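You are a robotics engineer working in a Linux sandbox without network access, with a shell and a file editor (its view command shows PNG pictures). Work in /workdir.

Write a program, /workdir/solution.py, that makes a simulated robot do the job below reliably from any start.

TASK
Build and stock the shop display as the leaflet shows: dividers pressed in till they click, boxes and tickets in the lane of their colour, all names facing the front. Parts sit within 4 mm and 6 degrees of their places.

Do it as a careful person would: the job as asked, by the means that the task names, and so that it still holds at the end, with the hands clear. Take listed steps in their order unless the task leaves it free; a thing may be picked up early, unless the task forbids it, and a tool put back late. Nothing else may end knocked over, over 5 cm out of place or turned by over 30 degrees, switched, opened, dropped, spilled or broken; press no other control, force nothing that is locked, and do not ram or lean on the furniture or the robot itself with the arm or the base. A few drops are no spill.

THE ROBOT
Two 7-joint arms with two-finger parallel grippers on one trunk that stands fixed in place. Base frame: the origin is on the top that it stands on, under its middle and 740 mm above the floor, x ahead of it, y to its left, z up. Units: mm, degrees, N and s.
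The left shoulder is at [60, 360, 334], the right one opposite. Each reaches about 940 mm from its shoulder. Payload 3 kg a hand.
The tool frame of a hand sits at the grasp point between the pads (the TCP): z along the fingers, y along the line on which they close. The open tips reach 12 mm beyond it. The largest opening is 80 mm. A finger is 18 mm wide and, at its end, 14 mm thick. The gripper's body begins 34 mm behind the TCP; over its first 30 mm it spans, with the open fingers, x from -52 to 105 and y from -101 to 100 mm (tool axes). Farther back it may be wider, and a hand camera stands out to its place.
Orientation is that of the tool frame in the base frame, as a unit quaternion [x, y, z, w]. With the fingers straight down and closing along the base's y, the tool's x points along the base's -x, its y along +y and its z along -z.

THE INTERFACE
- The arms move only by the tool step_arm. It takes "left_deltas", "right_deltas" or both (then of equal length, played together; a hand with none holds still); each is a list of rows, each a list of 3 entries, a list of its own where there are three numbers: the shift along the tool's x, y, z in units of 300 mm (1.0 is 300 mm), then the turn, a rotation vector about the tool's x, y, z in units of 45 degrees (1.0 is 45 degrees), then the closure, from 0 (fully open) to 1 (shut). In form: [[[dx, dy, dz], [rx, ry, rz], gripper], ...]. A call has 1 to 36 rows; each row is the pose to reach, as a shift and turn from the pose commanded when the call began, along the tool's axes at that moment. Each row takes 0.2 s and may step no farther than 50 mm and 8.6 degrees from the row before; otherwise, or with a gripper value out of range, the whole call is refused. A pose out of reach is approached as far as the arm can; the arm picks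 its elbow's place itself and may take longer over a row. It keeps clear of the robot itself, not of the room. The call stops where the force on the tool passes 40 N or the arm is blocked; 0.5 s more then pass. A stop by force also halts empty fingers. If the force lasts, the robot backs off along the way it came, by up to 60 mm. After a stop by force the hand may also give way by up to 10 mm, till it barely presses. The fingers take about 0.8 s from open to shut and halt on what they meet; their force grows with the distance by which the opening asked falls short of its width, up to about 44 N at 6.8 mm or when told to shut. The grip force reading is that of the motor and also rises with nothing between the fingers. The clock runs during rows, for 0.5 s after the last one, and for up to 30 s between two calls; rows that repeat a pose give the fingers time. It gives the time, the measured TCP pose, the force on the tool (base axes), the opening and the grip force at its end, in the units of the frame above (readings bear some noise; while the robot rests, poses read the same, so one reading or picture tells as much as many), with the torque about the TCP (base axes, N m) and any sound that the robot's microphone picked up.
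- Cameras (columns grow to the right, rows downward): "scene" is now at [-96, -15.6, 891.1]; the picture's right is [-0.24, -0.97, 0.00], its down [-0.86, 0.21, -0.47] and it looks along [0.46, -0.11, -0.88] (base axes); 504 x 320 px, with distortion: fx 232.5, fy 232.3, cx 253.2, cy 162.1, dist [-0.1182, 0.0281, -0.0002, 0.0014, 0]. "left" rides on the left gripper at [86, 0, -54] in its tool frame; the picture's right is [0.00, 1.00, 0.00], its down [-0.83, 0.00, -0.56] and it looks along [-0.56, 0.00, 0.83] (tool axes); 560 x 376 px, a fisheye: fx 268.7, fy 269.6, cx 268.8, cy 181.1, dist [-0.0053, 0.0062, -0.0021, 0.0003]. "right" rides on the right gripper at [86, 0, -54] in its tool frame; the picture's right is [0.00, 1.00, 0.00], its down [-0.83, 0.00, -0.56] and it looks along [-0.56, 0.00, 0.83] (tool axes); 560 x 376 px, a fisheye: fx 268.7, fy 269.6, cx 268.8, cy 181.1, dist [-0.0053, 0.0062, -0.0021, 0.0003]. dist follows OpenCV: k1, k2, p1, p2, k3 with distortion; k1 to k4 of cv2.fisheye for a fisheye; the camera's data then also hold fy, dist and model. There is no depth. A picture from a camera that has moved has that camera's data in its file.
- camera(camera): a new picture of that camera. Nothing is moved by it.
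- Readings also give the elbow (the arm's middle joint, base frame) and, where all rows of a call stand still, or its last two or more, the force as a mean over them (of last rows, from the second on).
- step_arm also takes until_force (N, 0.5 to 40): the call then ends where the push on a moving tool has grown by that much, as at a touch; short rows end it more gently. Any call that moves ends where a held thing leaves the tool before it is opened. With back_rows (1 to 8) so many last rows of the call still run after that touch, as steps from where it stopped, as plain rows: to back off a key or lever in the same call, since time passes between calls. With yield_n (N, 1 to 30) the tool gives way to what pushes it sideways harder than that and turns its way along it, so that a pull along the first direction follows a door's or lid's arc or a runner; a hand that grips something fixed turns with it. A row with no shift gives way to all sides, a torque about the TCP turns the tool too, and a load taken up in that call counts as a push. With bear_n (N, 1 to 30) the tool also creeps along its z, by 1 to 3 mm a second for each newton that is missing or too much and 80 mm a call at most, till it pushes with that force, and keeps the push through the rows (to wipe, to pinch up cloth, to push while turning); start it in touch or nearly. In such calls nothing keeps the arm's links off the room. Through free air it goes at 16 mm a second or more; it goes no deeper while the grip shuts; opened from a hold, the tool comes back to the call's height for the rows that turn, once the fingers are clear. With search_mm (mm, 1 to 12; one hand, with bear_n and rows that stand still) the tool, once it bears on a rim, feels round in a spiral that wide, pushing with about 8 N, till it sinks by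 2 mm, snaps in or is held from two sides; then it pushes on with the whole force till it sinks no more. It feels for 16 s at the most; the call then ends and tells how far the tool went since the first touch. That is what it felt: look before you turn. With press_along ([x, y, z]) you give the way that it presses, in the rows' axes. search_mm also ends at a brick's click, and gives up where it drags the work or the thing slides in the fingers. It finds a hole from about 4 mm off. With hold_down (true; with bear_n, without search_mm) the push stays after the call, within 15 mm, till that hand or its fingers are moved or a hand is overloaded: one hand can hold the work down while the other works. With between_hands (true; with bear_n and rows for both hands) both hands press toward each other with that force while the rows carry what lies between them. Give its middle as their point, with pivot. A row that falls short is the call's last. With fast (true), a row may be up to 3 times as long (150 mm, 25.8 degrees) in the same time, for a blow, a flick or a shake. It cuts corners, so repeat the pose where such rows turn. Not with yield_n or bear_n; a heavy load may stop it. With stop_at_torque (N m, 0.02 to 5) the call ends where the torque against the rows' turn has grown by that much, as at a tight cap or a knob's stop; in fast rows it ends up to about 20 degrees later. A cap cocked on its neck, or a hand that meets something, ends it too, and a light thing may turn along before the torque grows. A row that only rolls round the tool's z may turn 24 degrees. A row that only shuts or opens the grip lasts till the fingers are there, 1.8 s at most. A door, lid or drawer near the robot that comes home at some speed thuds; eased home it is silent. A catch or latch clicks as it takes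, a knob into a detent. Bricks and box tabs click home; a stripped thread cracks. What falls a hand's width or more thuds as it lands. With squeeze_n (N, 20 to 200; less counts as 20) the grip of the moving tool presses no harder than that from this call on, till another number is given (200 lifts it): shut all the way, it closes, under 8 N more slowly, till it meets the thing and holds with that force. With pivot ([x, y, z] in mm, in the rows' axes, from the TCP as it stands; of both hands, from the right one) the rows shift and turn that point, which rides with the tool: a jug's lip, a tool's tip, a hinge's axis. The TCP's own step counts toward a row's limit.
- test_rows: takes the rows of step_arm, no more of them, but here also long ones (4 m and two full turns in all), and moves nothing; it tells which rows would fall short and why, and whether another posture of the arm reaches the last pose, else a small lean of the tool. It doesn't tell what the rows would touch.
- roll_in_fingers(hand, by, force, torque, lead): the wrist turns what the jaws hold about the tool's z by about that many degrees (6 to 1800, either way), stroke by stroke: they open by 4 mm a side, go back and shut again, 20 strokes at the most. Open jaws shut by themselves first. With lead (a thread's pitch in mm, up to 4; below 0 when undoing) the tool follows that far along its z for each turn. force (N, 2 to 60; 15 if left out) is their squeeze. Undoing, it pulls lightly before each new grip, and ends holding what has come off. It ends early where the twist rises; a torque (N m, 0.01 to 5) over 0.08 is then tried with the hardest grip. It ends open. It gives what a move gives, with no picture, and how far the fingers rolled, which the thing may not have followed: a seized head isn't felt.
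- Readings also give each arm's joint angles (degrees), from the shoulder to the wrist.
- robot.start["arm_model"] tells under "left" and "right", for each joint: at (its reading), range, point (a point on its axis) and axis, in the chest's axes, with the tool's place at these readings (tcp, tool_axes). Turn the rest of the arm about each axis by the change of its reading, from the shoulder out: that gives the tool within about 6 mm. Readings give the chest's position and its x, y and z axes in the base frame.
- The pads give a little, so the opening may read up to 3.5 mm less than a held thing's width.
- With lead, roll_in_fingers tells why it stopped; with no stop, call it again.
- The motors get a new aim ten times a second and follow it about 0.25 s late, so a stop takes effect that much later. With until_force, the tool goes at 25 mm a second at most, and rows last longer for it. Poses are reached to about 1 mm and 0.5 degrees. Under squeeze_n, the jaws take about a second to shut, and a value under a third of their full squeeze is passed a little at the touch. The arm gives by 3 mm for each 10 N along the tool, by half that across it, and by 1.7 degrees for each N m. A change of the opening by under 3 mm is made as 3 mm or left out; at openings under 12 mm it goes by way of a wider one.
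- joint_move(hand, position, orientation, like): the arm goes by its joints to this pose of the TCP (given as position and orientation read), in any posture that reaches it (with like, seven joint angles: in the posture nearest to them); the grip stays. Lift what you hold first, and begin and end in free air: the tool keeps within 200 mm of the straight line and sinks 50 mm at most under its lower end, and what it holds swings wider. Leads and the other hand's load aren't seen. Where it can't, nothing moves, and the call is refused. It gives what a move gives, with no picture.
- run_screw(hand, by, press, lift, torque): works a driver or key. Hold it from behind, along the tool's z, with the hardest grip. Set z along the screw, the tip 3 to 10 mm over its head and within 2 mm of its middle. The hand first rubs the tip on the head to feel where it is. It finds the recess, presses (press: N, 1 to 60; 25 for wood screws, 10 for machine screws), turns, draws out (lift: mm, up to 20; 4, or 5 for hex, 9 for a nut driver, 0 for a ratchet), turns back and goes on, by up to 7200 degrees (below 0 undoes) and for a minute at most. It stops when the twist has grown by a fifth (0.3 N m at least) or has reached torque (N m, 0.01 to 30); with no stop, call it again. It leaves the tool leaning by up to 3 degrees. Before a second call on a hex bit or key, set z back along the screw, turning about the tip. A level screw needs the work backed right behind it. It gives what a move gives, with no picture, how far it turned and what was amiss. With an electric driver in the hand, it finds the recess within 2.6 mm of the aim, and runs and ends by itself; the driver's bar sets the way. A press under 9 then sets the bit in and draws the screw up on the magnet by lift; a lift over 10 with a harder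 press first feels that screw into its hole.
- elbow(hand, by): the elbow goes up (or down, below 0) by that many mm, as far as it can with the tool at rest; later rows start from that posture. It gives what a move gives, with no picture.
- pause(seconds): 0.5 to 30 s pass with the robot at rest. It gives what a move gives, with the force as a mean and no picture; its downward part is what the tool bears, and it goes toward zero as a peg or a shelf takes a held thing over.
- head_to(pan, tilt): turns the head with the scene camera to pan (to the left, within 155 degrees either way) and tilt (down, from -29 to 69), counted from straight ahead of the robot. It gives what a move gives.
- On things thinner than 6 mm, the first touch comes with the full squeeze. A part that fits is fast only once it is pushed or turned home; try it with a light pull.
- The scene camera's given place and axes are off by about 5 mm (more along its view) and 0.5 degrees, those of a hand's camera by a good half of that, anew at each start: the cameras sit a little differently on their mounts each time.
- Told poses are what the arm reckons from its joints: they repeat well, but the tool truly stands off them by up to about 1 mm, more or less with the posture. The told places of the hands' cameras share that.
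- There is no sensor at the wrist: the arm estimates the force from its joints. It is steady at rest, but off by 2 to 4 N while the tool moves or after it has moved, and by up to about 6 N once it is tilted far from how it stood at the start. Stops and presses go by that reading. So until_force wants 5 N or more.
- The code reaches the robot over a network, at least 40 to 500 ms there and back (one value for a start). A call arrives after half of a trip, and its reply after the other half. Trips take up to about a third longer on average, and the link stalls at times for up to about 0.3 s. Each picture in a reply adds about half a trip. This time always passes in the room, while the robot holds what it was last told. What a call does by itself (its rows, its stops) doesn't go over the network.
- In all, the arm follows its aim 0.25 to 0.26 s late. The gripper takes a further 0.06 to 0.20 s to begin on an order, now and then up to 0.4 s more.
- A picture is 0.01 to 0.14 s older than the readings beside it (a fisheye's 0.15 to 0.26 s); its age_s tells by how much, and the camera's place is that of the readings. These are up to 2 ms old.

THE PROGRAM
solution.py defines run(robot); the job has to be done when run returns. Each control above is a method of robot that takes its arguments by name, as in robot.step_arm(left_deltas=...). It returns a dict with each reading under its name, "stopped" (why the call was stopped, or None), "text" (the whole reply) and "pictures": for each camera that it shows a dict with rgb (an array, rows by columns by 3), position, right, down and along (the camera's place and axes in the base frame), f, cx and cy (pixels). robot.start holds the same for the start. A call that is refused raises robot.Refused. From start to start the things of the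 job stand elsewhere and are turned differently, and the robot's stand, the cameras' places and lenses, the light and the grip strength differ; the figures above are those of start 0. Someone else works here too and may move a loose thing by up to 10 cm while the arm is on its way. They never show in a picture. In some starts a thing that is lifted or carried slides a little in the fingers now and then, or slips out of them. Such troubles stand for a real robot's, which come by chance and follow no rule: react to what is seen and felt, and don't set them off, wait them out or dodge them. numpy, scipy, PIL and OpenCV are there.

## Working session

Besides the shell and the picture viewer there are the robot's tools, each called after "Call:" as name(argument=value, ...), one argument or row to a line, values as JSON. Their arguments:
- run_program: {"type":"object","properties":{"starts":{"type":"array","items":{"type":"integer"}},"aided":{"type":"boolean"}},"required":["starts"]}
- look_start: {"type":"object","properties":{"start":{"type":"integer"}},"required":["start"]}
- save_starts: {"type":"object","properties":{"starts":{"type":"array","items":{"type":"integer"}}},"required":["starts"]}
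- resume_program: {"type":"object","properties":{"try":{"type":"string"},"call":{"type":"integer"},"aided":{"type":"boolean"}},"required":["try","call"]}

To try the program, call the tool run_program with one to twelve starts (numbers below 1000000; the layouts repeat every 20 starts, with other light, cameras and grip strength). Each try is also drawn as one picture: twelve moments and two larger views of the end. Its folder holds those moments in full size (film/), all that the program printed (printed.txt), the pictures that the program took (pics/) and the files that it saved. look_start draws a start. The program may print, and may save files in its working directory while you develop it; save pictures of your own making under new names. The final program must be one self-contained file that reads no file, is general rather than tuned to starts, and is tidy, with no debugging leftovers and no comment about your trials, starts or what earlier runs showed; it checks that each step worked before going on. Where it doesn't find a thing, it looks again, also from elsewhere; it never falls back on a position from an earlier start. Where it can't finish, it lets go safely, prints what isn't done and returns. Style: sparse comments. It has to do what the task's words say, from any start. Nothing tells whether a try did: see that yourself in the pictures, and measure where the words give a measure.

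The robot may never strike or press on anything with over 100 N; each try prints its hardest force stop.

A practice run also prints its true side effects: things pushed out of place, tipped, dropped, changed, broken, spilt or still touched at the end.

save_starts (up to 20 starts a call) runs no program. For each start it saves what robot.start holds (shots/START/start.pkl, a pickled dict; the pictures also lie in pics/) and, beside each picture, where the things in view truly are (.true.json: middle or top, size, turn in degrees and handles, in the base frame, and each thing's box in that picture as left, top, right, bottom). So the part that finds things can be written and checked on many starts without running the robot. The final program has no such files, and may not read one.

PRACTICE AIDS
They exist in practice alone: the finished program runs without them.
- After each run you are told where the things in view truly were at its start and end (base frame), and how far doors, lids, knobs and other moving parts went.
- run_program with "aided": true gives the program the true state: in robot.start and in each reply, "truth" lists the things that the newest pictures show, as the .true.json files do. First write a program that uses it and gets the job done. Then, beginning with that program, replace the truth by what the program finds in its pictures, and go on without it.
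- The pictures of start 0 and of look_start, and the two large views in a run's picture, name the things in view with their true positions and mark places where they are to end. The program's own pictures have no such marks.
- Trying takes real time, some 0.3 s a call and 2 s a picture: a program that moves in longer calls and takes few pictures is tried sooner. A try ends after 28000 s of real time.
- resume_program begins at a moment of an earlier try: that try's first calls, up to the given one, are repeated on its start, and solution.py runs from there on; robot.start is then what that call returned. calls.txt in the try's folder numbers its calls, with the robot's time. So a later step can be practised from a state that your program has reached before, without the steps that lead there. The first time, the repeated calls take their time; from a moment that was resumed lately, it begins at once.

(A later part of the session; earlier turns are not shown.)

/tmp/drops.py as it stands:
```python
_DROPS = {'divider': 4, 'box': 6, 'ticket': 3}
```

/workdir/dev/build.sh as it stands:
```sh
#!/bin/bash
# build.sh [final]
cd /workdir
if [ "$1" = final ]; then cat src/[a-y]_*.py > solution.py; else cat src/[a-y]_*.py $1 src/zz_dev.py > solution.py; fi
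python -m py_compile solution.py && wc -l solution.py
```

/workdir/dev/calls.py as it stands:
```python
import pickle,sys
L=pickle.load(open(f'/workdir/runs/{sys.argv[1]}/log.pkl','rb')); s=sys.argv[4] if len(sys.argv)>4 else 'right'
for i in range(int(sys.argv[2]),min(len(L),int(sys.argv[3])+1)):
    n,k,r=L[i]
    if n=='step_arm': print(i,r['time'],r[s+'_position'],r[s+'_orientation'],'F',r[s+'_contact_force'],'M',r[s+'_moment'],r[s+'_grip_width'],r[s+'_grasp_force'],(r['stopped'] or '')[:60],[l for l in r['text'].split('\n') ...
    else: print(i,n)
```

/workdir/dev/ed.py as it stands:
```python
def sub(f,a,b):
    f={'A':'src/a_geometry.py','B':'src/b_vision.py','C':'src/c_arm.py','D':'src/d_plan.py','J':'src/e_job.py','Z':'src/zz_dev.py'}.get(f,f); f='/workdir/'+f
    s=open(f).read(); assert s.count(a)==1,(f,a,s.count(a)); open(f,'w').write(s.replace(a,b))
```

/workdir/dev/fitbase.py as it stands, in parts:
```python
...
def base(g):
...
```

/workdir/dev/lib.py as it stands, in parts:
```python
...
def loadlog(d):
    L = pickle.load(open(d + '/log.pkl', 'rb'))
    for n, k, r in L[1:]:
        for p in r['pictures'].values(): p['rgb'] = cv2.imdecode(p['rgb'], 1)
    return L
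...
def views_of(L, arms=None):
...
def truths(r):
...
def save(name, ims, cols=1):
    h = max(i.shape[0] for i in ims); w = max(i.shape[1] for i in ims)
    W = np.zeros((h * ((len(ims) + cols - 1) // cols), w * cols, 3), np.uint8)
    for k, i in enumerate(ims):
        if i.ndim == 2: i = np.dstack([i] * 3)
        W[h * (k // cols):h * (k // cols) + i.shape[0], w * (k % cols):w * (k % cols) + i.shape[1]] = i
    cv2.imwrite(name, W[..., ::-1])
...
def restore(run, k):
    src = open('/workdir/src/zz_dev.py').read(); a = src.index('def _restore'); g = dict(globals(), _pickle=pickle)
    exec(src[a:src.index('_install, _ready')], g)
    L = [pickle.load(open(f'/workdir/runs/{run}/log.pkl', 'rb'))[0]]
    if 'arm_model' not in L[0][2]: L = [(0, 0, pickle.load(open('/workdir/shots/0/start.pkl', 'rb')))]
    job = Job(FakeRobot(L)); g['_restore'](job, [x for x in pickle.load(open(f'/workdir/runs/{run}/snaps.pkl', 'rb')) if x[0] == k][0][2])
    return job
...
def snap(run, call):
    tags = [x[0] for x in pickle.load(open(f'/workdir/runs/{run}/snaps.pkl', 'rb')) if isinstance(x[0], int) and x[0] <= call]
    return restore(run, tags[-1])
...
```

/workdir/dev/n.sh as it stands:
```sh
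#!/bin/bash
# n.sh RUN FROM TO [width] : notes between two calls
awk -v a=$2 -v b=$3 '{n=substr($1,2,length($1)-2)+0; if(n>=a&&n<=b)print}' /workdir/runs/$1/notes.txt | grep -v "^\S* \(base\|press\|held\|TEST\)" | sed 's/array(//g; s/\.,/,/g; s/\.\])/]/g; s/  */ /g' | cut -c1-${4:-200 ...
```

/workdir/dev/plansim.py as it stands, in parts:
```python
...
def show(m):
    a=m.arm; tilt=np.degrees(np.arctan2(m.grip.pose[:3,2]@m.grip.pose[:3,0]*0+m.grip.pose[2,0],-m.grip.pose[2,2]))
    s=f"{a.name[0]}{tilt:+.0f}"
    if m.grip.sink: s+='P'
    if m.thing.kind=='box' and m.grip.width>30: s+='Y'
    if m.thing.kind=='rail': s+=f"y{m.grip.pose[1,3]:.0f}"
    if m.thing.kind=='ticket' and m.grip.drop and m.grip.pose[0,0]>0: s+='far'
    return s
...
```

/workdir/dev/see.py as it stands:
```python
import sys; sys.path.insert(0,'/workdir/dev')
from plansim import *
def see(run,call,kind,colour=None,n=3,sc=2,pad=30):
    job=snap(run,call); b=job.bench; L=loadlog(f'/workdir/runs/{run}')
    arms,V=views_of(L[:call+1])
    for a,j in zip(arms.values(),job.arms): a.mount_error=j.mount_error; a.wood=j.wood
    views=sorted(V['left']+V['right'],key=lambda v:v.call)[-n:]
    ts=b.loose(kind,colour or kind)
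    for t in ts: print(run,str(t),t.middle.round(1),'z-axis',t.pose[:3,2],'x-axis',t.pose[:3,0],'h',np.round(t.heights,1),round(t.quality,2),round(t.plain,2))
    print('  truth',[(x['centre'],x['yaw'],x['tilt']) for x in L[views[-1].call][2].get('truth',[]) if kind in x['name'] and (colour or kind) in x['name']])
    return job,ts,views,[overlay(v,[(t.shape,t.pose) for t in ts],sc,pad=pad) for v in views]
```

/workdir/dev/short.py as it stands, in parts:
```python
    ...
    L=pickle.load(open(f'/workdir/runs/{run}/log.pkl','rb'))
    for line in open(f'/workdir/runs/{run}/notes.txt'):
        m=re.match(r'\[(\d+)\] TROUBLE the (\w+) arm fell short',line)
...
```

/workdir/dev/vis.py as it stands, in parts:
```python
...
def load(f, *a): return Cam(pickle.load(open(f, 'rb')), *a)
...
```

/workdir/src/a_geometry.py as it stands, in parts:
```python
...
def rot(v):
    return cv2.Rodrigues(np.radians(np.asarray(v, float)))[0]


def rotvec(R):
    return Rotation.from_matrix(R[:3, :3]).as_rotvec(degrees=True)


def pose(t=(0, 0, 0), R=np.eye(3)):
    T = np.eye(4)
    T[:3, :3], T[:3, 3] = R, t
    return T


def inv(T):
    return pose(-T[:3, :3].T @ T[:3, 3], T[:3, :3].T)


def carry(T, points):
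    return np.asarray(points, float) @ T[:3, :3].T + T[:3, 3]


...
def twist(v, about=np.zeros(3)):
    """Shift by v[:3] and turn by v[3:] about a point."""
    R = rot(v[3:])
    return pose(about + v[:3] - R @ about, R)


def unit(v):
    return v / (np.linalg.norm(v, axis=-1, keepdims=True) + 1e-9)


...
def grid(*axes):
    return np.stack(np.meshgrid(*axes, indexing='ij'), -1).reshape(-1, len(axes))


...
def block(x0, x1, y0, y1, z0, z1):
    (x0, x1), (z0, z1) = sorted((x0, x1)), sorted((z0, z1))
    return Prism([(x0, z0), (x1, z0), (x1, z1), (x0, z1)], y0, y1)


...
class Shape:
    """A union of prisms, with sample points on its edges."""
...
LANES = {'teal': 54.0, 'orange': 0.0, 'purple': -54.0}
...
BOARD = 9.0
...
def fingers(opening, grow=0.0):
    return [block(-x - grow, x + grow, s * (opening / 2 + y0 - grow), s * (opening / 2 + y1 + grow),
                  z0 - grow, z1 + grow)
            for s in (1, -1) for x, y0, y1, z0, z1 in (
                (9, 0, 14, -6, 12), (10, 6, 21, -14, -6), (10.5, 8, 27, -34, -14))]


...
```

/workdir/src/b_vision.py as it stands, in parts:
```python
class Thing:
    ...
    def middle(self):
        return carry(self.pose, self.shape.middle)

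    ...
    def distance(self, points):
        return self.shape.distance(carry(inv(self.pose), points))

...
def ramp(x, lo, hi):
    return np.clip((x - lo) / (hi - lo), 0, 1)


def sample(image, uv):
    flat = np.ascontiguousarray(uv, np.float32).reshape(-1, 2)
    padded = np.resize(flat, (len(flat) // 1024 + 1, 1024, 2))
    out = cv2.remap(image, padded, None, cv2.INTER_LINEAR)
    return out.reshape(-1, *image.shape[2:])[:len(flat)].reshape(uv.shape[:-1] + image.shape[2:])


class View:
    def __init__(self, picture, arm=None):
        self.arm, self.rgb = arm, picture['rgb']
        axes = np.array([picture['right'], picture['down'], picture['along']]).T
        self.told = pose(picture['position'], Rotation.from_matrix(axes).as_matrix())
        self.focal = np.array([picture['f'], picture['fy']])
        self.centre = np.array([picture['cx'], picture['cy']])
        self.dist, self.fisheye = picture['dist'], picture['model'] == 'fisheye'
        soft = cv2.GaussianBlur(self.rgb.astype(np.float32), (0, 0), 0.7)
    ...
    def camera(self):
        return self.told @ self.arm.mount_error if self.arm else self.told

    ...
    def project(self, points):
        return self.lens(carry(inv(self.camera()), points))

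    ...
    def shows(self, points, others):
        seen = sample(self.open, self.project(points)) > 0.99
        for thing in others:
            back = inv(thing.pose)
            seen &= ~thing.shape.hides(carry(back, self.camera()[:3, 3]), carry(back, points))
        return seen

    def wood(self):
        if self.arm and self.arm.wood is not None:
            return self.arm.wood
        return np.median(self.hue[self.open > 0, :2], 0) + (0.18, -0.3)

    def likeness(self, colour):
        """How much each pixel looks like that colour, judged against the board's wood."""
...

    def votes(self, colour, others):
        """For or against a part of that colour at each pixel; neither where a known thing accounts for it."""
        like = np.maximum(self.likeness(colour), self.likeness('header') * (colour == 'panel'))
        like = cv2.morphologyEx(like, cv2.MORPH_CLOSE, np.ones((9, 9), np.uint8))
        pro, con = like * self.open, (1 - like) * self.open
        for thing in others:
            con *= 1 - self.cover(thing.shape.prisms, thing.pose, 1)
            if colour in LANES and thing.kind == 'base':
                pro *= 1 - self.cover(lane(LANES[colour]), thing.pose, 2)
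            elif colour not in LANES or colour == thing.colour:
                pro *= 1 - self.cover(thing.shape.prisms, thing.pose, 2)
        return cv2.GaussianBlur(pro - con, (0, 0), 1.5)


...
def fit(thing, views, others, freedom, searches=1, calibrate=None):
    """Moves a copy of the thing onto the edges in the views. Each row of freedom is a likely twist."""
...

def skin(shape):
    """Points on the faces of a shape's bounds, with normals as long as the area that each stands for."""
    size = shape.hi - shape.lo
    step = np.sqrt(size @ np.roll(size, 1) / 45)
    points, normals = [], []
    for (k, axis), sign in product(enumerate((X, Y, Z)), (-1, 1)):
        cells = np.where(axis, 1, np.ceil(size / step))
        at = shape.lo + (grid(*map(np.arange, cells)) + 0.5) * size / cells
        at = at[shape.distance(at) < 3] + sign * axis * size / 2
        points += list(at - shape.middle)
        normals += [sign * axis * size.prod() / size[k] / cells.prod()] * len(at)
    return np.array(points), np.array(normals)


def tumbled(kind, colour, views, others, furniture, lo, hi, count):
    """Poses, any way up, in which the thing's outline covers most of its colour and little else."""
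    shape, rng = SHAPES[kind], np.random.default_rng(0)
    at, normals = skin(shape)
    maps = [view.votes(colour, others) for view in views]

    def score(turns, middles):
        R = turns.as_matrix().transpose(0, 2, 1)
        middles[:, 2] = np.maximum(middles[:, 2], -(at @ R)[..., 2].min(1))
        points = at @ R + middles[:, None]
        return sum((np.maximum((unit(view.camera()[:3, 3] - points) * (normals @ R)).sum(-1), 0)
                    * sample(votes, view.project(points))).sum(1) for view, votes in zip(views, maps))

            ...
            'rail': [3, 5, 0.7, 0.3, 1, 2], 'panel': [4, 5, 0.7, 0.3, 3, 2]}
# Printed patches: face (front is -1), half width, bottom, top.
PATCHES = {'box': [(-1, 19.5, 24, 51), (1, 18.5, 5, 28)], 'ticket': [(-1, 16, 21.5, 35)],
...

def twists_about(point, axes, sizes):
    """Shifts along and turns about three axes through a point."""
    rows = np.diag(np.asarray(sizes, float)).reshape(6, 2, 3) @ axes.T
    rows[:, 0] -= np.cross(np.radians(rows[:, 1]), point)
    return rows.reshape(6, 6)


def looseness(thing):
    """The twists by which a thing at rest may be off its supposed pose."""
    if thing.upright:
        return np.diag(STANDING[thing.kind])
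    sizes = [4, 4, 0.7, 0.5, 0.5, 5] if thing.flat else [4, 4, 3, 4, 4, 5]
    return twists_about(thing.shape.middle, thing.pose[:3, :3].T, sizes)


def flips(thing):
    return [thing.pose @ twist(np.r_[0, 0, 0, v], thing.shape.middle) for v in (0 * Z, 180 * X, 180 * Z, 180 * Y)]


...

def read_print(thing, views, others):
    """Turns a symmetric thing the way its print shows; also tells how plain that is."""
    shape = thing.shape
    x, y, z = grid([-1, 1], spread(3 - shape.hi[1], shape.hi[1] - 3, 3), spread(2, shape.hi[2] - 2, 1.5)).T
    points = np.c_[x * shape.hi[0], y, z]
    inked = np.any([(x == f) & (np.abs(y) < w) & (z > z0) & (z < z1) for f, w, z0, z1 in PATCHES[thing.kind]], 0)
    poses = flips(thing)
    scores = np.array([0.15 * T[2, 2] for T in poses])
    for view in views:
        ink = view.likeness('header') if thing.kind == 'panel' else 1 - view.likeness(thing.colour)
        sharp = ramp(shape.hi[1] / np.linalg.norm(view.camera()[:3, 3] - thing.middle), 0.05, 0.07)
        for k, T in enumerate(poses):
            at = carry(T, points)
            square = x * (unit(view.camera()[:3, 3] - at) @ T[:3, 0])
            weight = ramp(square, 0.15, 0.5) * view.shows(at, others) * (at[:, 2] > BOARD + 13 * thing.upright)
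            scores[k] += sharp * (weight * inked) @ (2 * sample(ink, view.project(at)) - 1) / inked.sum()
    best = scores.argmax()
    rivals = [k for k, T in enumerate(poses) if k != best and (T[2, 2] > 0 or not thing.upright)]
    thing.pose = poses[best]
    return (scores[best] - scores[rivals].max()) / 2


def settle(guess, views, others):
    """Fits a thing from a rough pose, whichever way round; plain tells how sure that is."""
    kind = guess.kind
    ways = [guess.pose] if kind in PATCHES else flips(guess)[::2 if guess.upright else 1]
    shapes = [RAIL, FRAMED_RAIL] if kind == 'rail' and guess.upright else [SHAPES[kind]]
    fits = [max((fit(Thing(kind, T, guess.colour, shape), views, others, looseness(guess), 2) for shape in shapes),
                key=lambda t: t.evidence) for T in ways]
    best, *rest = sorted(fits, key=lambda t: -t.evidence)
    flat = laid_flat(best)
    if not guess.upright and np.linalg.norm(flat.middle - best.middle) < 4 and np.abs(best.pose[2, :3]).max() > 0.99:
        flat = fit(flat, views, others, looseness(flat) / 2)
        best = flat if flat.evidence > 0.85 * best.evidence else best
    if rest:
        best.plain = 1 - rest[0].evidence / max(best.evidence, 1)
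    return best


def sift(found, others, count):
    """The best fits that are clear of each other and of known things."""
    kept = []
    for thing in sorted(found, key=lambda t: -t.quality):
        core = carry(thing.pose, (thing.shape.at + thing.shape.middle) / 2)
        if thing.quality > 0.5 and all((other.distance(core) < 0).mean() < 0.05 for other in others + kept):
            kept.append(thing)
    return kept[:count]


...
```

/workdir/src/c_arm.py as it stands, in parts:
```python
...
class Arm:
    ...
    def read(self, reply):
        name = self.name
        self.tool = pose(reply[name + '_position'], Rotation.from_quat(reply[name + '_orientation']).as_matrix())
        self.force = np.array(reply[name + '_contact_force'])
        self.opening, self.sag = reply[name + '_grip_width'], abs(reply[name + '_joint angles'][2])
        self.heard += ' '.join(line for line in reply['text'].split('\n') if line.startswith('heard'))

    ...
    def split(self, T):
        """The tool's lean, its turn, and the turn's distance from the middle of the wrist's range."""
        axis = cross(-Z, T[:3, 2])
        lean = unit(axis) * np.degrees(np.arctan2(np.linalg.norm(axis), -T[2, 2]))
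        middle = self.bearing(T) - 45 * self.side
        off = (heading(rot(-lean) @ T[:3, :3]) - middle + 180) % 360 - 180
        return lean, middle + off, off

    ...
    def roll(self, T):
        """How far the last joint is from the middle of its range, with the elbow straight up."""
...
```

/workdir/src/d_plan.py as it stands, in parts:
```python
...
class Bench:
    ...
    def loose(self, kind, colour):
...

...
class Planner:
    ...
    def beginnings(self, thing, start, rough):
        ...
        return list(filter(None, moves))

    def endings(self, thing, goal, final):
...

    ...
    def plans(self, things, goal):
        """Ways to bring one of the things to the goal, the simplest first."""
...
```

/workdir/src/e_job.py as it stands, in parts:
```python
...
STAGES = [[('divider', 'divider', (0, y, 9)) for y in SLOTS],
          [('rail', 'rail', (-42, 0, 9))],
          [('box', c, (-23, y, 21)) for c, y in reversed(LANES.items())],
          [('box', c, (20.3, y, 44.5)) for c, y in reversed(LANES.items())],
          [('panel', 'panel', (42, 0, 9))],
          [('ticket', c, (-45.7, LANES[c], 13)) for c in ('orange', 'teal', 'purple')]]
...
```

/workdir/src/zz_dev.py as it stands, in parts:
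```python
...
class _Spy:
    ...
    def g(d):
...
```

View /tmp/o.png

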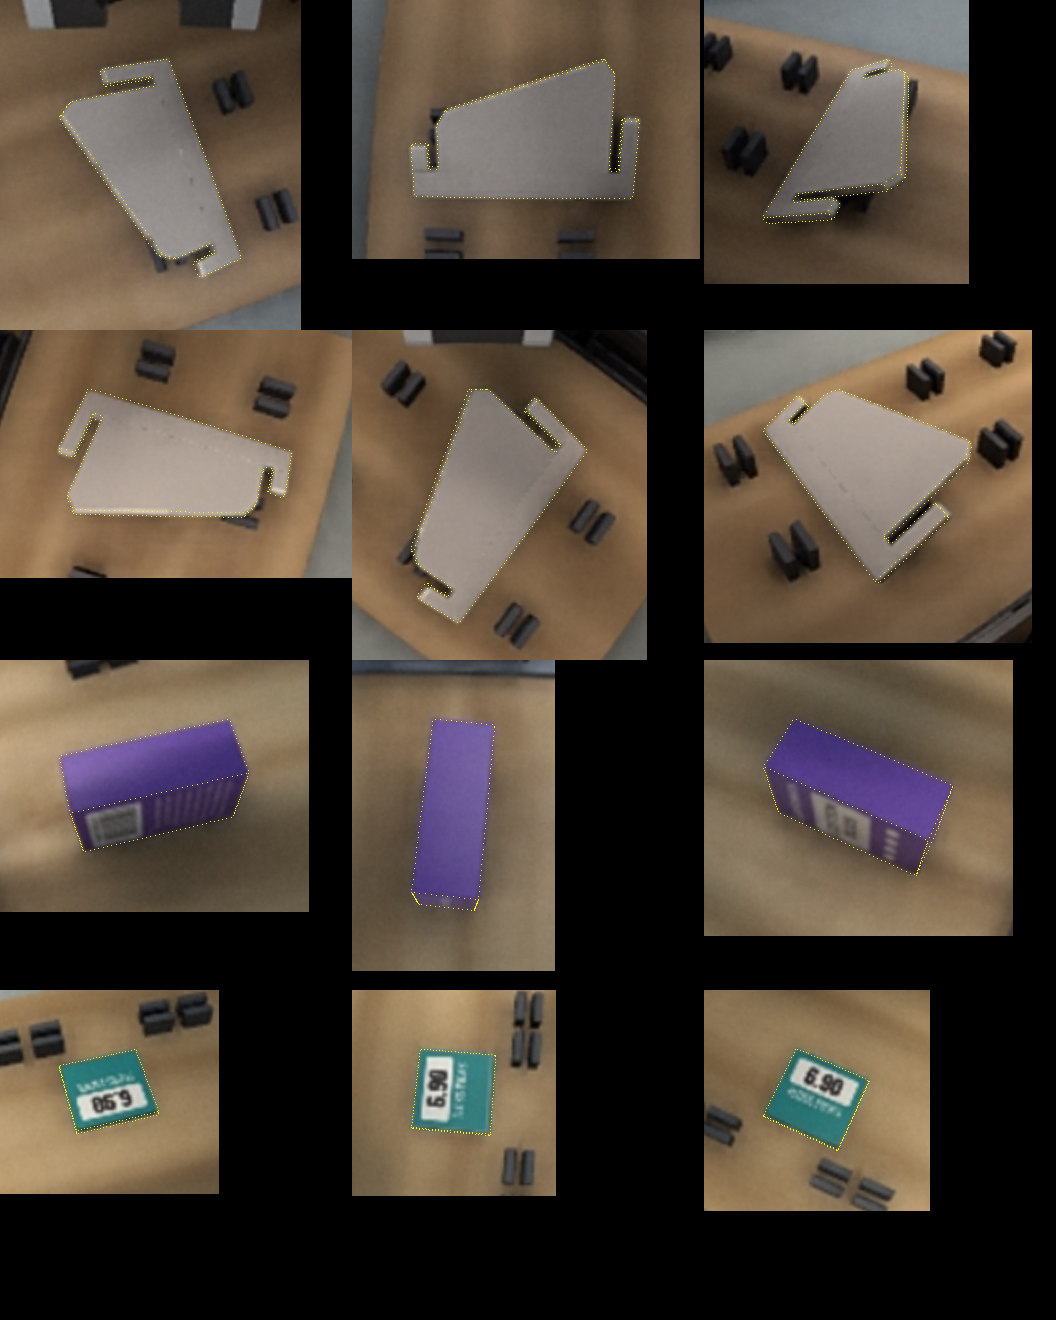

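```bash
cd /workdir; cat > /tmp/t.py <<'E'
import sys; sys.path.insert(0,'/workdir/dev')
from see import *
for run,call,kind,col,st in (('027_start46',438,'box','purple',STAGES[3][0]),('027_start56',634,'ticket','teal',STAGES[5][1])):
    job=snap(run,call); b=job.bench; t=b.loose(kind,col)[0]; goal=b.base.pose@pose(st[2]); t0=time.time()
    print([show(m) for m in job.planner.beginnings(t,t.pose,True)], [show(m) for m in job.planner.endings(t,goal,True)])
    for pl in islice(job.planner.plans([t],goal),6): print('>'.join(show(m)+(f'@{m.target[:3,3].round()}' if m.handed else '') for m in pl), round(time.time()-t0))
    print(sorted(set(l[7:110] for l in open(f'/workdir/runs/{run}/notes.txt') if 'TEST' in l and call<=int(l[1:l.index(']')])<call+40))[:6])
E
python /tmp/t.py; dev/n.sh 027_start46 222 345 | grep -v "confirm\|stock"
```

```text
['l+90', 'l+68', 'l+90', 'l+68', 'l+90', 'l+68', 'l+112', 'r-68', 'r-68', 'r-68'] []
[]
['l+90P', 'r-90P', 'r+90P', 'r+180P'] ['l+20far', 'l+30far', 'r-14', 'r+20far', 'r+30far']
[]
[224] pick purple box right [ 0. 0. 63.] [-0. 0. 82.] moved [ 0.66 -0.1 -0.34] [ 0.01 -0.12 -0.64] 0.92 126 <err [ 0.6 -0.3 0.2] yaw -0 tilt 0>
[227] grasp purple box right 26 25.5 [0.7 0.2 0.5] <err [-0.4 -0.3 0.2] yaw -0 tilt 0>
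[228] STOP stopped in row 4 (right hand): the held thing left the tool; the commanded pose is now the measured one
[228] TROUBLE stopped in row 4 (right hand): the held thing left the tool
[243] STEP ('box', 'orange', (-23, 0.0, 21)) 1
[253] front orange box 0.1132763573216388 0.5482770499271361 [ 0.3 -0.15 -0.88] <err [ 0.3 -0.4 0.3] yaw -1 tilt 0>
[254] plan [('orange box', 'left', [0.0, 0.0, 63.0], 26, [331.0, -90.0, 29.0])] 1
[257] pick orange box left [ 0. 0. 63.] [ 0. 0. -65.] moved [ 0.23 -0.81 -0.14] [ 0.06 -0.06 -1.02] 0.82 127 <err [ 0.5 -1. -0.1] yaw 0 tilt 0>
[260] grasp orange box left 26 25.5 [-0.9 -1. 1.4] <err [ 0.5 -1. -0.1] yaw 0 tilt 0>
[266] lower box True -0.0 [-1.2 -0.6 1.9] 
[269] STEP ('box', 'teal', (-23, 54.0, 21)) 1
[270] plan [('teal box', 'left', [0.0, 0.0, 63.0], 26, [331.0, -36.0, 29.0])] 1
[273] pick teal box left [ 0. 0. 63.] [ -0. -0. -100.] moved [ 1.08 0.62 -0.18] [ 0.12 -0.03 -1.17] 0.96 126 <err [ 0.8 -0.6 0.3] yaw -1 tilt 0>
[276] grasp teal box left 26 25.3 [-0.8 -1.3 1. ] <err [ 0.8 -0.6 0.3] yaw 0 tilt 0>
[282] lower box True -0.5 [-1.6 0. 1. ] 
[299] STEP ('box', 'purple', (-23, -54.0, 21)) 2
[304] plan [('purple box', 'left', [0.0, 0.0, 63.0], 26, [331.0, -144.0, 29.0])] 9
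[307] pick purple box left [ 0. 0. 63.] [ 0. -0. -98.] moved [ 0.04 -0.21 0.25] [ 0.17 -0. -0.35] 0.91 127 <err [ 0.4 -0.9 0.4] yaw -1 tilt 0>
[310] grasp purple box left 26 25.3 [-0.6 -0.9 0.6] <err [ 0.4 -0.9 0.4] yaw 0 tilt 0>
[315] DROPPED purple box [337.1 29.3 177.1]
[315] TROUBLE the held thing left the tool
[326] STEP ('box', 'purple', (-23, -54.0, 21)) 3
[336] front purple box 0.23049693100010288 0.21865121568580623 [-0.08 -0.08 -0.15] <err [-0.2 -0.3 -0.2] yaw 88 tilt 90>
[341] plan [('purple box', 'right', [0.0, 0.0, 63.0], 26, [331.0, -144.0, 29.0])] 10
[344] pick purple box right [ 0. 0. 63.] [ 13. -11. 102.] moved [ 0.13 1.23 -0.06] [-0.05 0.1 0.76] 0.87 136 <err [0.5 0.1 0.6] yaw -0 tilt 0>
```

```bash
cd /workdir; cat > /tmp/t.py <<'E'
import sys; sys.path.insert(0,'/workdir/dev')
from see import *
job=snap('027_start46',438); b=job.bench; t=b.loose('box','purple')[0]; goal=b.base.pose@pose(STAGES[3][0][2])
print([(str(x),x.middle.round().tolist(),x.placed) for x in b.things if x.kind=='box'])
t.pose=goal; why(job,t,lambda g:g.cost<.4)
E
python /tmp/t.py; dev/n.sh 027_start41 370 440 | grep -v "stock"; dev/n.sh 027_start48 335 400 | grep -v stock | cut -c1-150
```

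```text
[('teal box', [374.0, -36.0, 88.0], True), ('teal box', [331.0, -36.0, 65.0], True), ('orange box', [374.0, -90.0, 88.0], True), ('orange box', [331.0, -90.0, 65.0], True), ('purple box', [331.0, -144.0, 65.0], True), ('purple box', [345.0, 88.0, 32.0], False)]
0 [ 0.  0. 63.] w 26 lean 0 l ['purple box:3', 'panel:-15']
1 [ 0.  0. 63.] w 26 lean 0 r ['purple box:3', 'panel:-15']
2 [ 0.  0. 63.] w 26 lean 15 l ['purple box:1', 'panel:-16']
3 [ 0.  0. 63.] w 26 lean 15 r ['purple box:1', 'panel:-16']
[372] confirm orange box [-0.02 -1.27 0.21] [ 0.14 -0.14 -1.47] 0.69 123 <err [-0.1 -0.8 -0.6] yaw -1 tilt 0> <err [-0.1 0.5 -0.8] yaw 0 tilt 0>
[372] STEP ('box', 'teal', (20.3, 54.0, 44.5)) 1
[378] plan [('teal box', 'right', [0.0, 0.0, 63.0], 26, [324.0, 64.0, 53.0])] 9
[381] pick teal box right [ 0. 0. 63.] [ 13. -11. 95.] moved [-0.3 0.85 -0.29] [ 0.17 -0.05 0.28] 0.96 135 <err [0.6 0.4 0. ] yaw 0 tilt 0>
[384] grasp teal box right 26 25.5 [-0.6 -0.1 -1.5] <err [0.6 0.4 0. ] yaw 0 tilt 0>
[390] lower box True 15.2 [ 0.7 -0.4 0.8] 
[391] lower box True 15.1 [ 0.7 -0.3 0.7] 
[395] lower box True 14.8 [ 0.1 -0.9 0.8] 
[396] lower box True 14.7 [-0.5 -0.7 -0.5] 
[400] lower box True 14.3 [0. 1. 0.5] 
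[401] lower box True 13.9 [-0.8 0.8 -1. ] 
[402] TROUBLE the teal box does not go in
[409] lower box True 12.9 [-0.3 -0.3 0.4] 
[410] lower box True 12.6 [ 1.6 -0.7 0.7] 
[420] WIDE [212.0, -456.2, 607.1] [-55.3, 39.0, 121.7, 139.1, -35.2, 68.1, -122.2]
[434] gone teal box
[434] STEP ('box', 'teal', (20.3, 54.0, 44.5)) 2
[337] STEP ('box', 'teal', (20.3, 54.0, 44.5)) 1
[338] plan [('teal box', 'left', [0.0, 0.0, 63.0], 46, [374.0, 65.0, 53.0])] 2
[342] pick teal box left [ 0. 0. 63.] [ 0. -0. -161.] moved [-0.85 0.24 -0.47] [0.01 0.17 0.76] 0.96 130 <err [-0.8 -0.5 -0.9] yaw 0 tilt 0>
[345] grasp teal box left 46 45.0 [-1.5 -2. 2.5] <err [-0.8 -0.5 -0.9] yaw 0 tilt 1>
[351] lower box True 19.4 [ 0.6 -1.3 2.1] 
[352] lower box True 19.4 [ 0.8 -0.9 0.4] 
[356] lower box True 19.5 [-0.9 -2.1 2.6] 
[357] lower box True 19.4 [-1.1 -1.4 2.6] 
[361] lower box True 48.1 [0. 1.4 2.6] 
[362] lower box True 47.9 [0. 0.6 2.3] 
[363] TROUBLE the teal box does not go in
[370] lower box True 18.6 [-1.9 -0.2 2.5] 
[371] lower box True 18.5 [-3.2 -0.2 2.2] 
[388] gone teal box
[388] STEP ('box', 'orange', (20.3, 0.0, 44.5)) 2
[398] front orange box 0.13209421581861358 0.5896034833508816 [-0.16 0.06 0.64] <err [ 0.6 -0.8 -0.3] yaw 0 tilt 0>
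[399] plan [('orange box', 'left', [0.0, 0.0, 63.0], 26, [374.0, 11.0, 53.0])] 1
```

```bash
cd /workdir; dev/n.sh 027_start43 293 470 170| grep -v "stock\|confirm\|STEP"; python dev/calls.py 027_start43 383 388 left
```

```text
[293] DROPPED teal box [340.9 29.6 177.7]
[293] TROUBLE the held thing left the tool
[314] front teal box 0.061460339357794325 0.1315799281525632 [ 0.18 -0.03 0.06] <err [ 0.9 0.8 -0.1] yaw -133 tilt 90>
[319] plan [('teal box', 'right', [0.0, 0.0, 63.0], 26, [279.0, -36.0, 30.0])] 8
[322] pick teal box right [ 0. 0. 63.] [ 0. -1. 95.] moved [-0.78 -0.95 -0.12] [0.16 0.1 0.52] 0.96 125 <err [-0.1 0.1 -0.4] yaw -0 tilt 0>
[325] grasp teal box right 26 25.3 [ 1. -0.4 0.8] <err [-0.1 0.1 -0.4] yaw -0 tilt 0>
[331] lower box True -0.2 [ 0.7 -0.4 0.1] 
[339] plan [('purple box', 'left', [0.0, 0.0, 63.0], 46, [322.0, -144.0, 53.0])] 8
[342] pick purple box left [ 0. 0. 63.] [ 0. -0. -98.] moved [-1.15 1.12 -0.55] [-0.14 -0.2 0.07] 0.95 128 <err [-0.4 1.2 -0.1] yaw -0 tilt 0>
[345] grasp purple box left 46 45.1 [-0.3 0.9 0.4] <err [-0.4 1.2 -0.1] yaw -0 tilt 1>
[351] lower box True -0.8 [-0.1 -0.1 1.6] 
[358] plan [('orange box', 'left', [0.0, 0.0, 63.0], 26, [323.0, -90.0, 53.0])] 6
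[361] pick orange box left [ 0. 0. 63.] [ 0. -0. -91.] moved [ 0.08 -0.37 0.17] [-0.1 -0.05 0.21] 0.96 125 <err [0.4 0.3 0.1] yaw -0 tilt 0>
[364] grasp orange box left 26 25.3 [-1. 0.8 0.4] <err [0.4 0.3 0.1] yaw -0 tilt 0>
[370] lower box True 1.0 [-1.1 0.7 0.4] 
[375] plan [('teal box', 'left', [0.0, 0.0, 63.0], 26, [328.0, 90.0, 9.0])] 3
[378] pick teal box left [ 0. 0. 63.] [-20. -25. -75.] moved [-0.18 -0.53 0.29] [-0.15 -0.07 -0.23] 0.94 120 <err [0.7 0.3 0.2] yaw -169 tilt 90>
[381] grasp teal box left 26 25.6 [-0.4 1.1 1.2] <err [-0.3 0.3 0.2] yaw -24 tilt 90>
[387] STOP stopped in row 2 (left hand): the arm was blocked; the commanded pose is now the measured one
[387] TROUBLE stopped in row 2 (left hand): the arm was blocked
[394] lower box True -0.5 [-5.1 3.9 14.7] 
[412] plan [('teal box', 'left', [0.0, 0.0, 63.0], 26, [328.0, 90.0, 9.0])] 3
[415] pick teal box left [ 0. 0. 63.] [-20. -26. -75.] moved [0.4 0.5 0.1] [-0.14 -0.06 -0.6 ] 0.96 121 <err [ 0.1 -0.2 0.3] yaw 164 tilt 90>
[418] grasp teal box left 26 25.3 [-0.2 0.6 0.8] <err [-0.9 -0.2 0.3] yaw -50 tilt 90>
[424] lower box True 0.5 [0.3 2.7 2.5] 
[430] plan [('teal box', 'left', [0.0, 0.0, 63.0], 26, [323.0, -36.0, 53.0])] 6
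[433] pick teal box left [ 0. 0. 63.] [ 0. 0. -0.] moved [-0.43 0.74 -0.07] [-0.04 -0.23 -0.6 ] 0.86 124 <err [ 0.4 0.5 -0.6] yaw -1 tilt 0>
[436] grasp teal box left 26 25.3 [0. 1.1 1.7] <err [ 0.4 0.5 -0.6] yaw 0 tilt 0>
[442] lower box True 0.1 [0.1 1.5 1.6] 
[458] front panel 0.0 0.7435607751929187 [ 0.14 -1.01 0.06] <err [-1.4 -0.1 -0.5] yaw -0 tilt 4>
[459] plan [('panel', 'right', [0.0, -10.0, 145.0], 4, [344.0, -90.0, 17.0])] 1
[462] pick panel right [ 0. -10. 145.] [-4. -4. 90.] moved [0.51 0.18 0.09] [ 0.05 0.09 -0.15] 0.96 122 <err [-0.9 0. -0.4] yaw -0 tilt 4>
[465] grasp panel right 4 3.8 [ 0.6 -0.7 1.5] <err [ 0.1 0. -0.4] yaw -0 tilt 5>
[469] hold panel [-0.78 -0.12 0.28] [ 0.12 -0.01 -0.08] 0.9 68 <err [-0.2 -0.5 -0.5] yaw -1 tilt 0>
383 test_rows
384 639.1 [327.6, 89.7, 127.3] [0.001, 0.865, 0.002, -0.502] F [-0.6, 1.9, 0.8] M [-0.46, -0.09, 0.2] 25.6 16.9  []
385 camera
386 640.1 [327.6, 89.7, 127.3] [0.001, 0.866, 0.002, -0.501] F [-0.6, 1.9, 0.9] M [-0.46, -0.11, 0.18] 25.6 16.6  []
387 643.0 [327.3, 90.2, 77.0] [0.001, 0.865, 0.002, -0.501] F [0.9, 0.1, 0.9] M [-0.35, -0.05, 0.02] 25.6 16.3 stopped in row 2 (left hand): the arm was blocked; the comma []
388 643.7 [327.3, 90.2, 77.2] [0.001, 0.866, 0.002, -0.501] F [0.8, 0.2, 0.9] M [-0.36, -0.05, 0.01] 25.6 16.2  []
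```

```bash
cd /workdir
cat > /tmp/faces.py <<'E'
import sys; sys.path.insert(0,'/workdir/dev')
from see import *
acc={}
for run in ('026_start40','026_start47','027_start48','027_start56'):
    L=loadlog(f'/workdir/runs/{run}'); job=restore(run,[x[0] for x in pickle.load(open(f'/workdir/runs/{run}/snaps.pkl','rb'))][0])
    arms,V=views_of(L)
    for a,j in zip(arms.values(),job.arms): a.mount_error=j.mount_error; a.wood=j.wood
    for v in V['left']+V['right']:
        tr=[x for x in truths(L[v.call][2]) if x[4]['tilt']==0]; things=[Thing(k,T,c) for k,c,S,T,t in tr]
        for t in things:
            if t.kind not in('box','ticket') or np.linalg.norm(v.camera()[:3,3]-t.middle)>230 or t.middle[2]>46: continue
            oth=[o for o in things if o is not t]; t=fit(t,[v],oth,looseness(t)/4,0)
            if t.quality<.7: continue
            hx,hy,hz=t.shape.hi; g=lambda a,b:np.meshgrid(a,b)
            ys=np.arange(hy,-hy,-.25); zs=np.arange(hz,0,-.25); xs=np.arange(hx,-hx,-.25)
            F={}
            y,z=g(ys,zs); F['front']=(np.dstack([0*y-hx,y,z]),-X); F['back']=(np.dstack([0*y+hx,-y,z]),X)
            if t.kind=='box':
                y,x=g(ys,xs); F['top']=(np.dstack([x,y,0*x+hz]),Z); x,z=g(xs,zs); F['left']=(np.dstack([x,0*x+hy,z]),Y); F['right']=(np.dstack([-x,0*x-hy,z]),-Y)
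            for n,(P,nn) in F.items():
                W=carry(t.pose,P.reshape(-1,3)); sq=unit(v.camera()[:3,3]-W.mean(0))@t.pose[:3,:3]@nn
                if sq<.45 or v.shows(W[::37],oth).mean()<.97: continue
                im=sample(v.rgb.astype(np.float32),v.project(W)).reshape(*P.shape[:2],3); ink=1-sample(v.likeness(t.colour),v.project(W)).reshape(P.shape[:2])
                acc.setdefault((t.kind,t.colour,n),[]).append((im/im.mean()*110,ink))
ims=[]
for c in LANES:
  for k,n in [('box',n) for n in('front','back','top','left')]+[('ticket','front'),('ticket','back')]:
    a=acc.get((k,c,n)); print(c,k,n,len(a or []),end='; ')
    ims.append(np.clip(np.mean([x[0] for x in a],0),0,255).astype(np.uint8) if a else np.zeros((10,10,3),np.uint8))
save('/tmp/o.png',[np.pad(i,((3,3),(3,3),(0,0))) for i in ims],6); pickle.dump(acc,open('/tmp/faces.pkl','wb'))
E
python /tmp/faces.py
```

```text
teal box front 7; teal box back 4; teal box top 31; teal box left 4; teal ticket front 12; teal ticket back 6; orange box front 3; orange box back 5; orange box top 29; orange box left 3; orange ticket front 1; orange ticket back 4; purple box front 4; purple box back 6; purple box top 34; purple box left 4; purple ticket front 4; purple ticket back 8; 
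```

View /tmp/o.png

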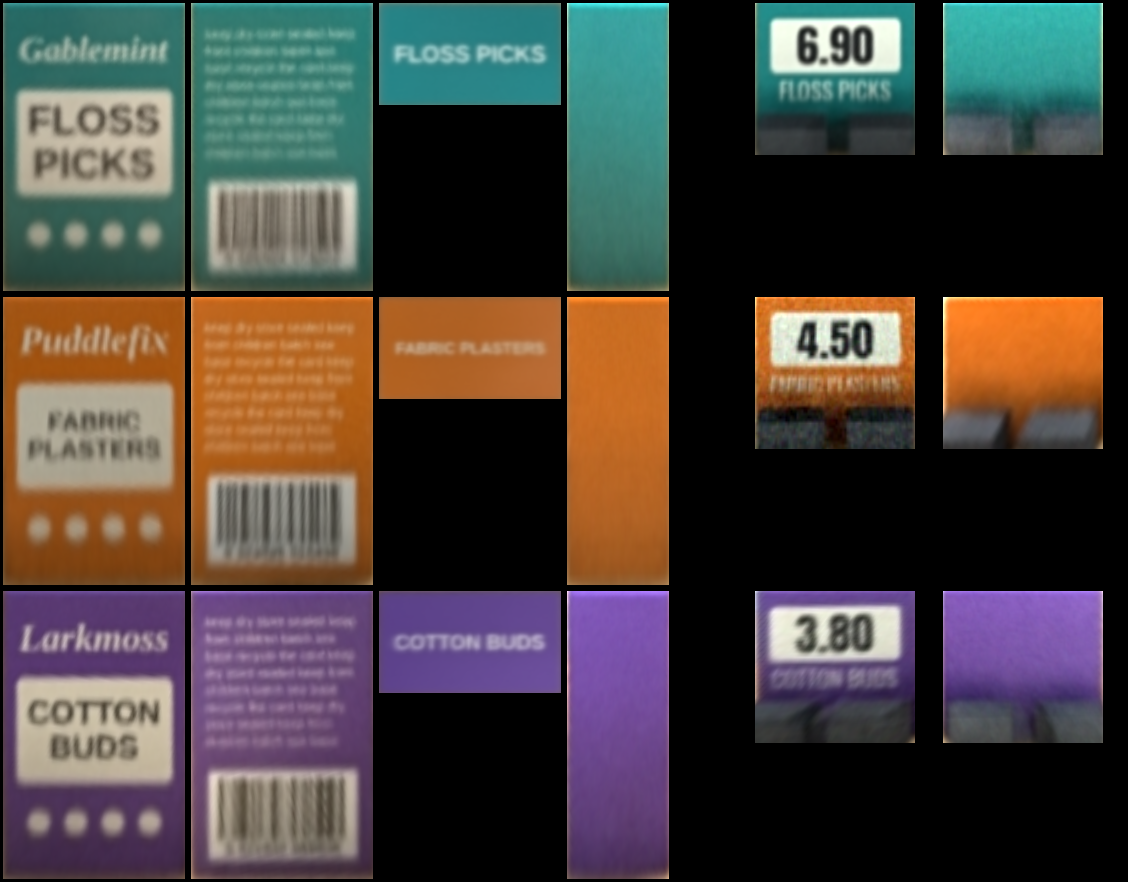

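```bash
cd /workdir; python - <<'E'
import sys; sys.path.insert(0,'dev')
from ed import sub
s=open('src/b_vision.py').read()
a=s.index('# Printed patches'); b=s.index('def twists_about')
s=s[:a]+'''# What is printed on the parts: how much of each patch is inked, and where it lies.
PRINT = {'box': [(1.0, block(-14, -12, -19.5, 19.5, 23.8, 50.2)), (0.35, block(-14, -12, -18, 18, 57, 63.5)),
                 (0.9, block(12, 14, -18.5, 18.5, 4.5, 27)), (0.15, block(12, 14, -19, 19, 33, 66)),
                 (0.35, block(-2.2, 2.2, -19, 19, 71, 73))]
         + [(0.8, block(-14, -12, y - 2.5, y + 2.5, 11.4, 16.4)) for y in (-13.8, -4.6, 4.6, 13.8)],
         'ticket': [(1.0, block(-2, -1, -16, 16, 21, 34.5)), (0.3, block(-2, -1, -14, 14, 13.5, 19))],
         'panel': [(1.0, block(-3, -1, -91, 91, 112, 152))]}


'''+s[b:]
a=s.index('def read_print'); b=s.index('def settle')
s=s[:a]+'''def read_print(thing, views, others):
    """Turns a symmetric thing the way its print shows; also tells how plain that is, from 0 to 1."""
    shape, step = thing.shape, thing.shape.radius / 40
    at, normals = skin(shape, step)
    inner = (np.abs(at) > shape.hi - shape.middle - 1.5).sum(1) == 1 + (shape.hi[0] <= 1.5) * (normals[:, 0] == 0) * 9
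    at, normals = carry(thing.pose, at[inner] + shape.middle), unit(normals[inner]) @ thing.pose[:3, :3].T
    weight, ink = 1e-9, 0
    for view in views:
        sight = view.camera()[:3, 3] - at
        w = (ramp((unit(sight) * normals).sum(1), 0.15, 0.6) * ramp(step / np.linalg.norm(sight, axis=1), 0.001, 0.006)
             * view.shows(at, others) * (at[:, 2] > BOARD + 13 * thing.upright))
        if w.any():
            weight, ink = weight + w, ink + w * view.ink(thing.colour, view.project(at), w > 0)
    poses = flips(thing)
    if thing.kind == 'ticket':
        poses += flips(thing.at(thing.pose @ twist(np.r_[0, 0, 0, 90 * X], shape.middle)))
    prints = np.array([sum(level * (Shape([patch]).distance(carry(inv(T), at)) < 0) for level, patch in PRINT[thing.kind])
                       for T in poses])
    misfit = (np.minimum(weight, 1) * (prints - ink / weight) ** 2).sum(1) - 25 * np.array([T[2, 2] for T in poses])
    best = misfit.argmin()
    difference = (np.minimum(weight, 1) * (prints - prints[best]) ** 2).sum(1)
    rivals = [k for k, T in enumerate(poses) if k != best and (T[2, 2] > 0.9 or poses[best][2, 2] < 0.9)]
    thing.pose = poses[best]
    return ((misfit - misfit[best]) / (difference + 60))[rivals].min()


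'''+s[b:]
s=s.replace('PATCHES','PRINT')
open('src/b_vision.py','w').write(s)
j=open('src/e_job.py').read().replace('PATCHES','PRINT'); open('src/e_job.py','w').write(j)
sub('B','''def skin(shape):''','''def skin(shape, step):''')
sub('B','''    step = np.sqrt(size @ np.roll(size, 1) / 45)
''','')
sub('B','at, normals = skin(shape)\n','at, normals = skin(shape, np.sqrt((shape.hi - shape.lo) @ np.roll(shape.hi - shape.lo, 1) / 45))\n')
sub('B','''    inner = (np.abs(at) > shape.hi - shape.middle - 1.5).sum(1) == 1 + (shape.hi[0] <= 1.5) * (normals[:, 0] == 0) * 9
''','''    inner = ((np.abs(at) < shape.hi - shape.middle - 2) | (normals != 0)).all(1)
''')
sub('B','''    def votes(self''','''    def ink(self, colour, uv, seen):
        """How far the print hides a part's own colour at these pixels."""
        if colour == 'panel':
            return sample(self.likeness('header'), uv)
        tint = sample(self.hue, uv)[:, :2] - self.wood() - (-0.2, 0.37)
        depth = tint @ unit(np.array(TINTS[colour]))
        return 1 - ramp(depth / max(np.percentile(depth[seen], 85), 0.4), 0.25, 0.85)

    def votes(self''')
sub('B','''class View:''','''# The lanes' colours against grey: red over green and blue over green.
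TINTS = {'teal': (-1, 0), 'orange': (0.6, -0.8), 'purple': (0.5, 0.85)}


class View:''')
sub('B','key=lambda t: -t.quality):','key=lambda t: -t.quality - 0.12 * t.upright):')
E
cat > /tmp/pr.py <<'E'
import sys; sys.path.insert(0,'/workdir/dev')
from see import *
import re
res={}
for run in sys.argv[1:]:
    L=loadlog(f'/workdir/runs/{run}'); job=restore(run,[x[0] for x in pickle.load(open(f'/workdir/runs/{run}/snaps.pkl','rb'))][0])
    arms,V=views_of(L)
    for a,j in zip(arms.values(),job.arms): a.mount_error=j.mount_error; a.wood=j.wood
    AV=sorted(V['left']+V['right'],key=lambda v:v.call); N=open(f'/workdir/runs/{run}/notes.txt').read().split('\n')
    groups=[('surveyL',[V['left'][0]]+V['left'][3:7]),('surveyR',[V['right'][0]]+V['right'][3:7])]
    for tag,views in groups:
        tr=truths({'truth':sum([L[v.call][2]['truth'] for v in views],[])}); things=[]
        for k,c,S,T,t in tr:
            if t['tilt']<6 and all(np.linalg.norm((o.pose-T)[:3,3])>5 for o in things): things.append(Thing(k,T,c))
        for t in things:
            if t.kind in PRINT and (t.kind=='panel')==(tag=='surveyR'):
                oth=[o for o in things if o is not t]; s=fit(t,views,oth,looseness(t)/2,1); T0=s.pose; s.pose=flips(s)[2]
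                p=read_print(s,views,oth); ok=np.linalg.norm(rotvec(inv(T0)@s.pose))<5
                res.setdefault((tag,t.kind),[]).append(round(p if ok else -p,2))
    # single close views of the front only: can up be told from down?
    for v in AV:
        things=[Thing(k,T,c) for k,c,S,T,t in truths(L[v.call][2]) if t['tilt']==0]
        for t in things:
            e=carry(inv(t.pose),v.camera()[:3,3])-t.shape.middle
            if t.kind=='box' and t.middle[2]<46 and np.linalg.norm(e)<230 and unit(e)[0]<-.5:
                oth=[o for o in things if o is not t]; s=fit(t,[v],oth,looseness(t)/4,0)
                if s.quality<.7 or v.shows(carry(s.pose,grid([-13],[-15,15],[10,60])),oth).mean()<1: continue
                # lay the whole scene on its side so that no prior helps
                M=pose((0,0,3000),rot(X*90)); told=v.told; v.told=M@told; s.pose=M@s.pose; T0=s.pose; s.pose=flips(s)[1]
                top=PRINT['box'][4]; PRINT['box'][4]=(0,top[1])
                p=read_print(s,[v],[o.at(M@o.pose) for o in oth]); v.told=told; PRINT['box'][4]=top
                res.setdefault(('updown',t.colour),[]).append(round(p if np.linalg.norm(rotvec(inv(T0)@s.pose))<5 else -p,2))
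for k,v in res.items(): print(k,' '.join(map(str,sorted(v))))
E
(python /tmp/pr.py 026_start40 026_start47 027_start41 027_start43 > /tmp/a.txt 2>&1 & python /tmp/pr.py 027_start42 027_start46 027_start48 027_start56 > /tmp/b.txt 2>&1; wait); cat /tmp/a.txt /tmp/b.txt
```

```text
('surveyL', 'box') 0.11 0.3 0.33 0.36 0.37 0.38 0.38 0.39 0.41 0.42 0.46 0.51 0.52 0.56 0.58 0.59 0.61 0.62 0.72 0.83 0.85 0.85 0.89 0.94
('surveyL', 'ticket') 0.56 0.58 0.62 0.66 0.81 0.85 0.86 0.87 0.87 0.87 0.88 0.88
('surveyR', 'panel') 0.56 0.56 0.57 0.59
('updown', 'teal') 0.23 0.24 0.24 0.24 0.27 0.28 0.29 0.29 0.36 0.38
('updown', 'orange') 0.44 0.48 0.52 0.55 0.56
('updown', 'purple') 0.25 0.25 0.27 0.32 0.44 0.44 0.44
('surveyL', 'box') 0.29 0.31 0.33 0.34 0.34 0.38 0.39 0.47 0.53 0.53 0.55 0.57 0.57 0.57 0.57 0.58 0.58 0.59 0.61 0.61 0.81 0.81 0.83 0.86
('surveyL', 'ticket') 0.64 0.69 0.76 0.78 0.85 0.86 0.87 0.87 0.87 0.88 0.88 0.88
('surveyR', 'panel') 0.57 0.58 0.58 0.61
('updown', 'teal') 0.15 0.22 0.24 0.26 0.3
('updown', 'orange') 0.49 0.52 0.57 0.58 0.59 0.6 0.63
('updown', 'purple') 0.29 0.34 0.34 0.38 0.42
```

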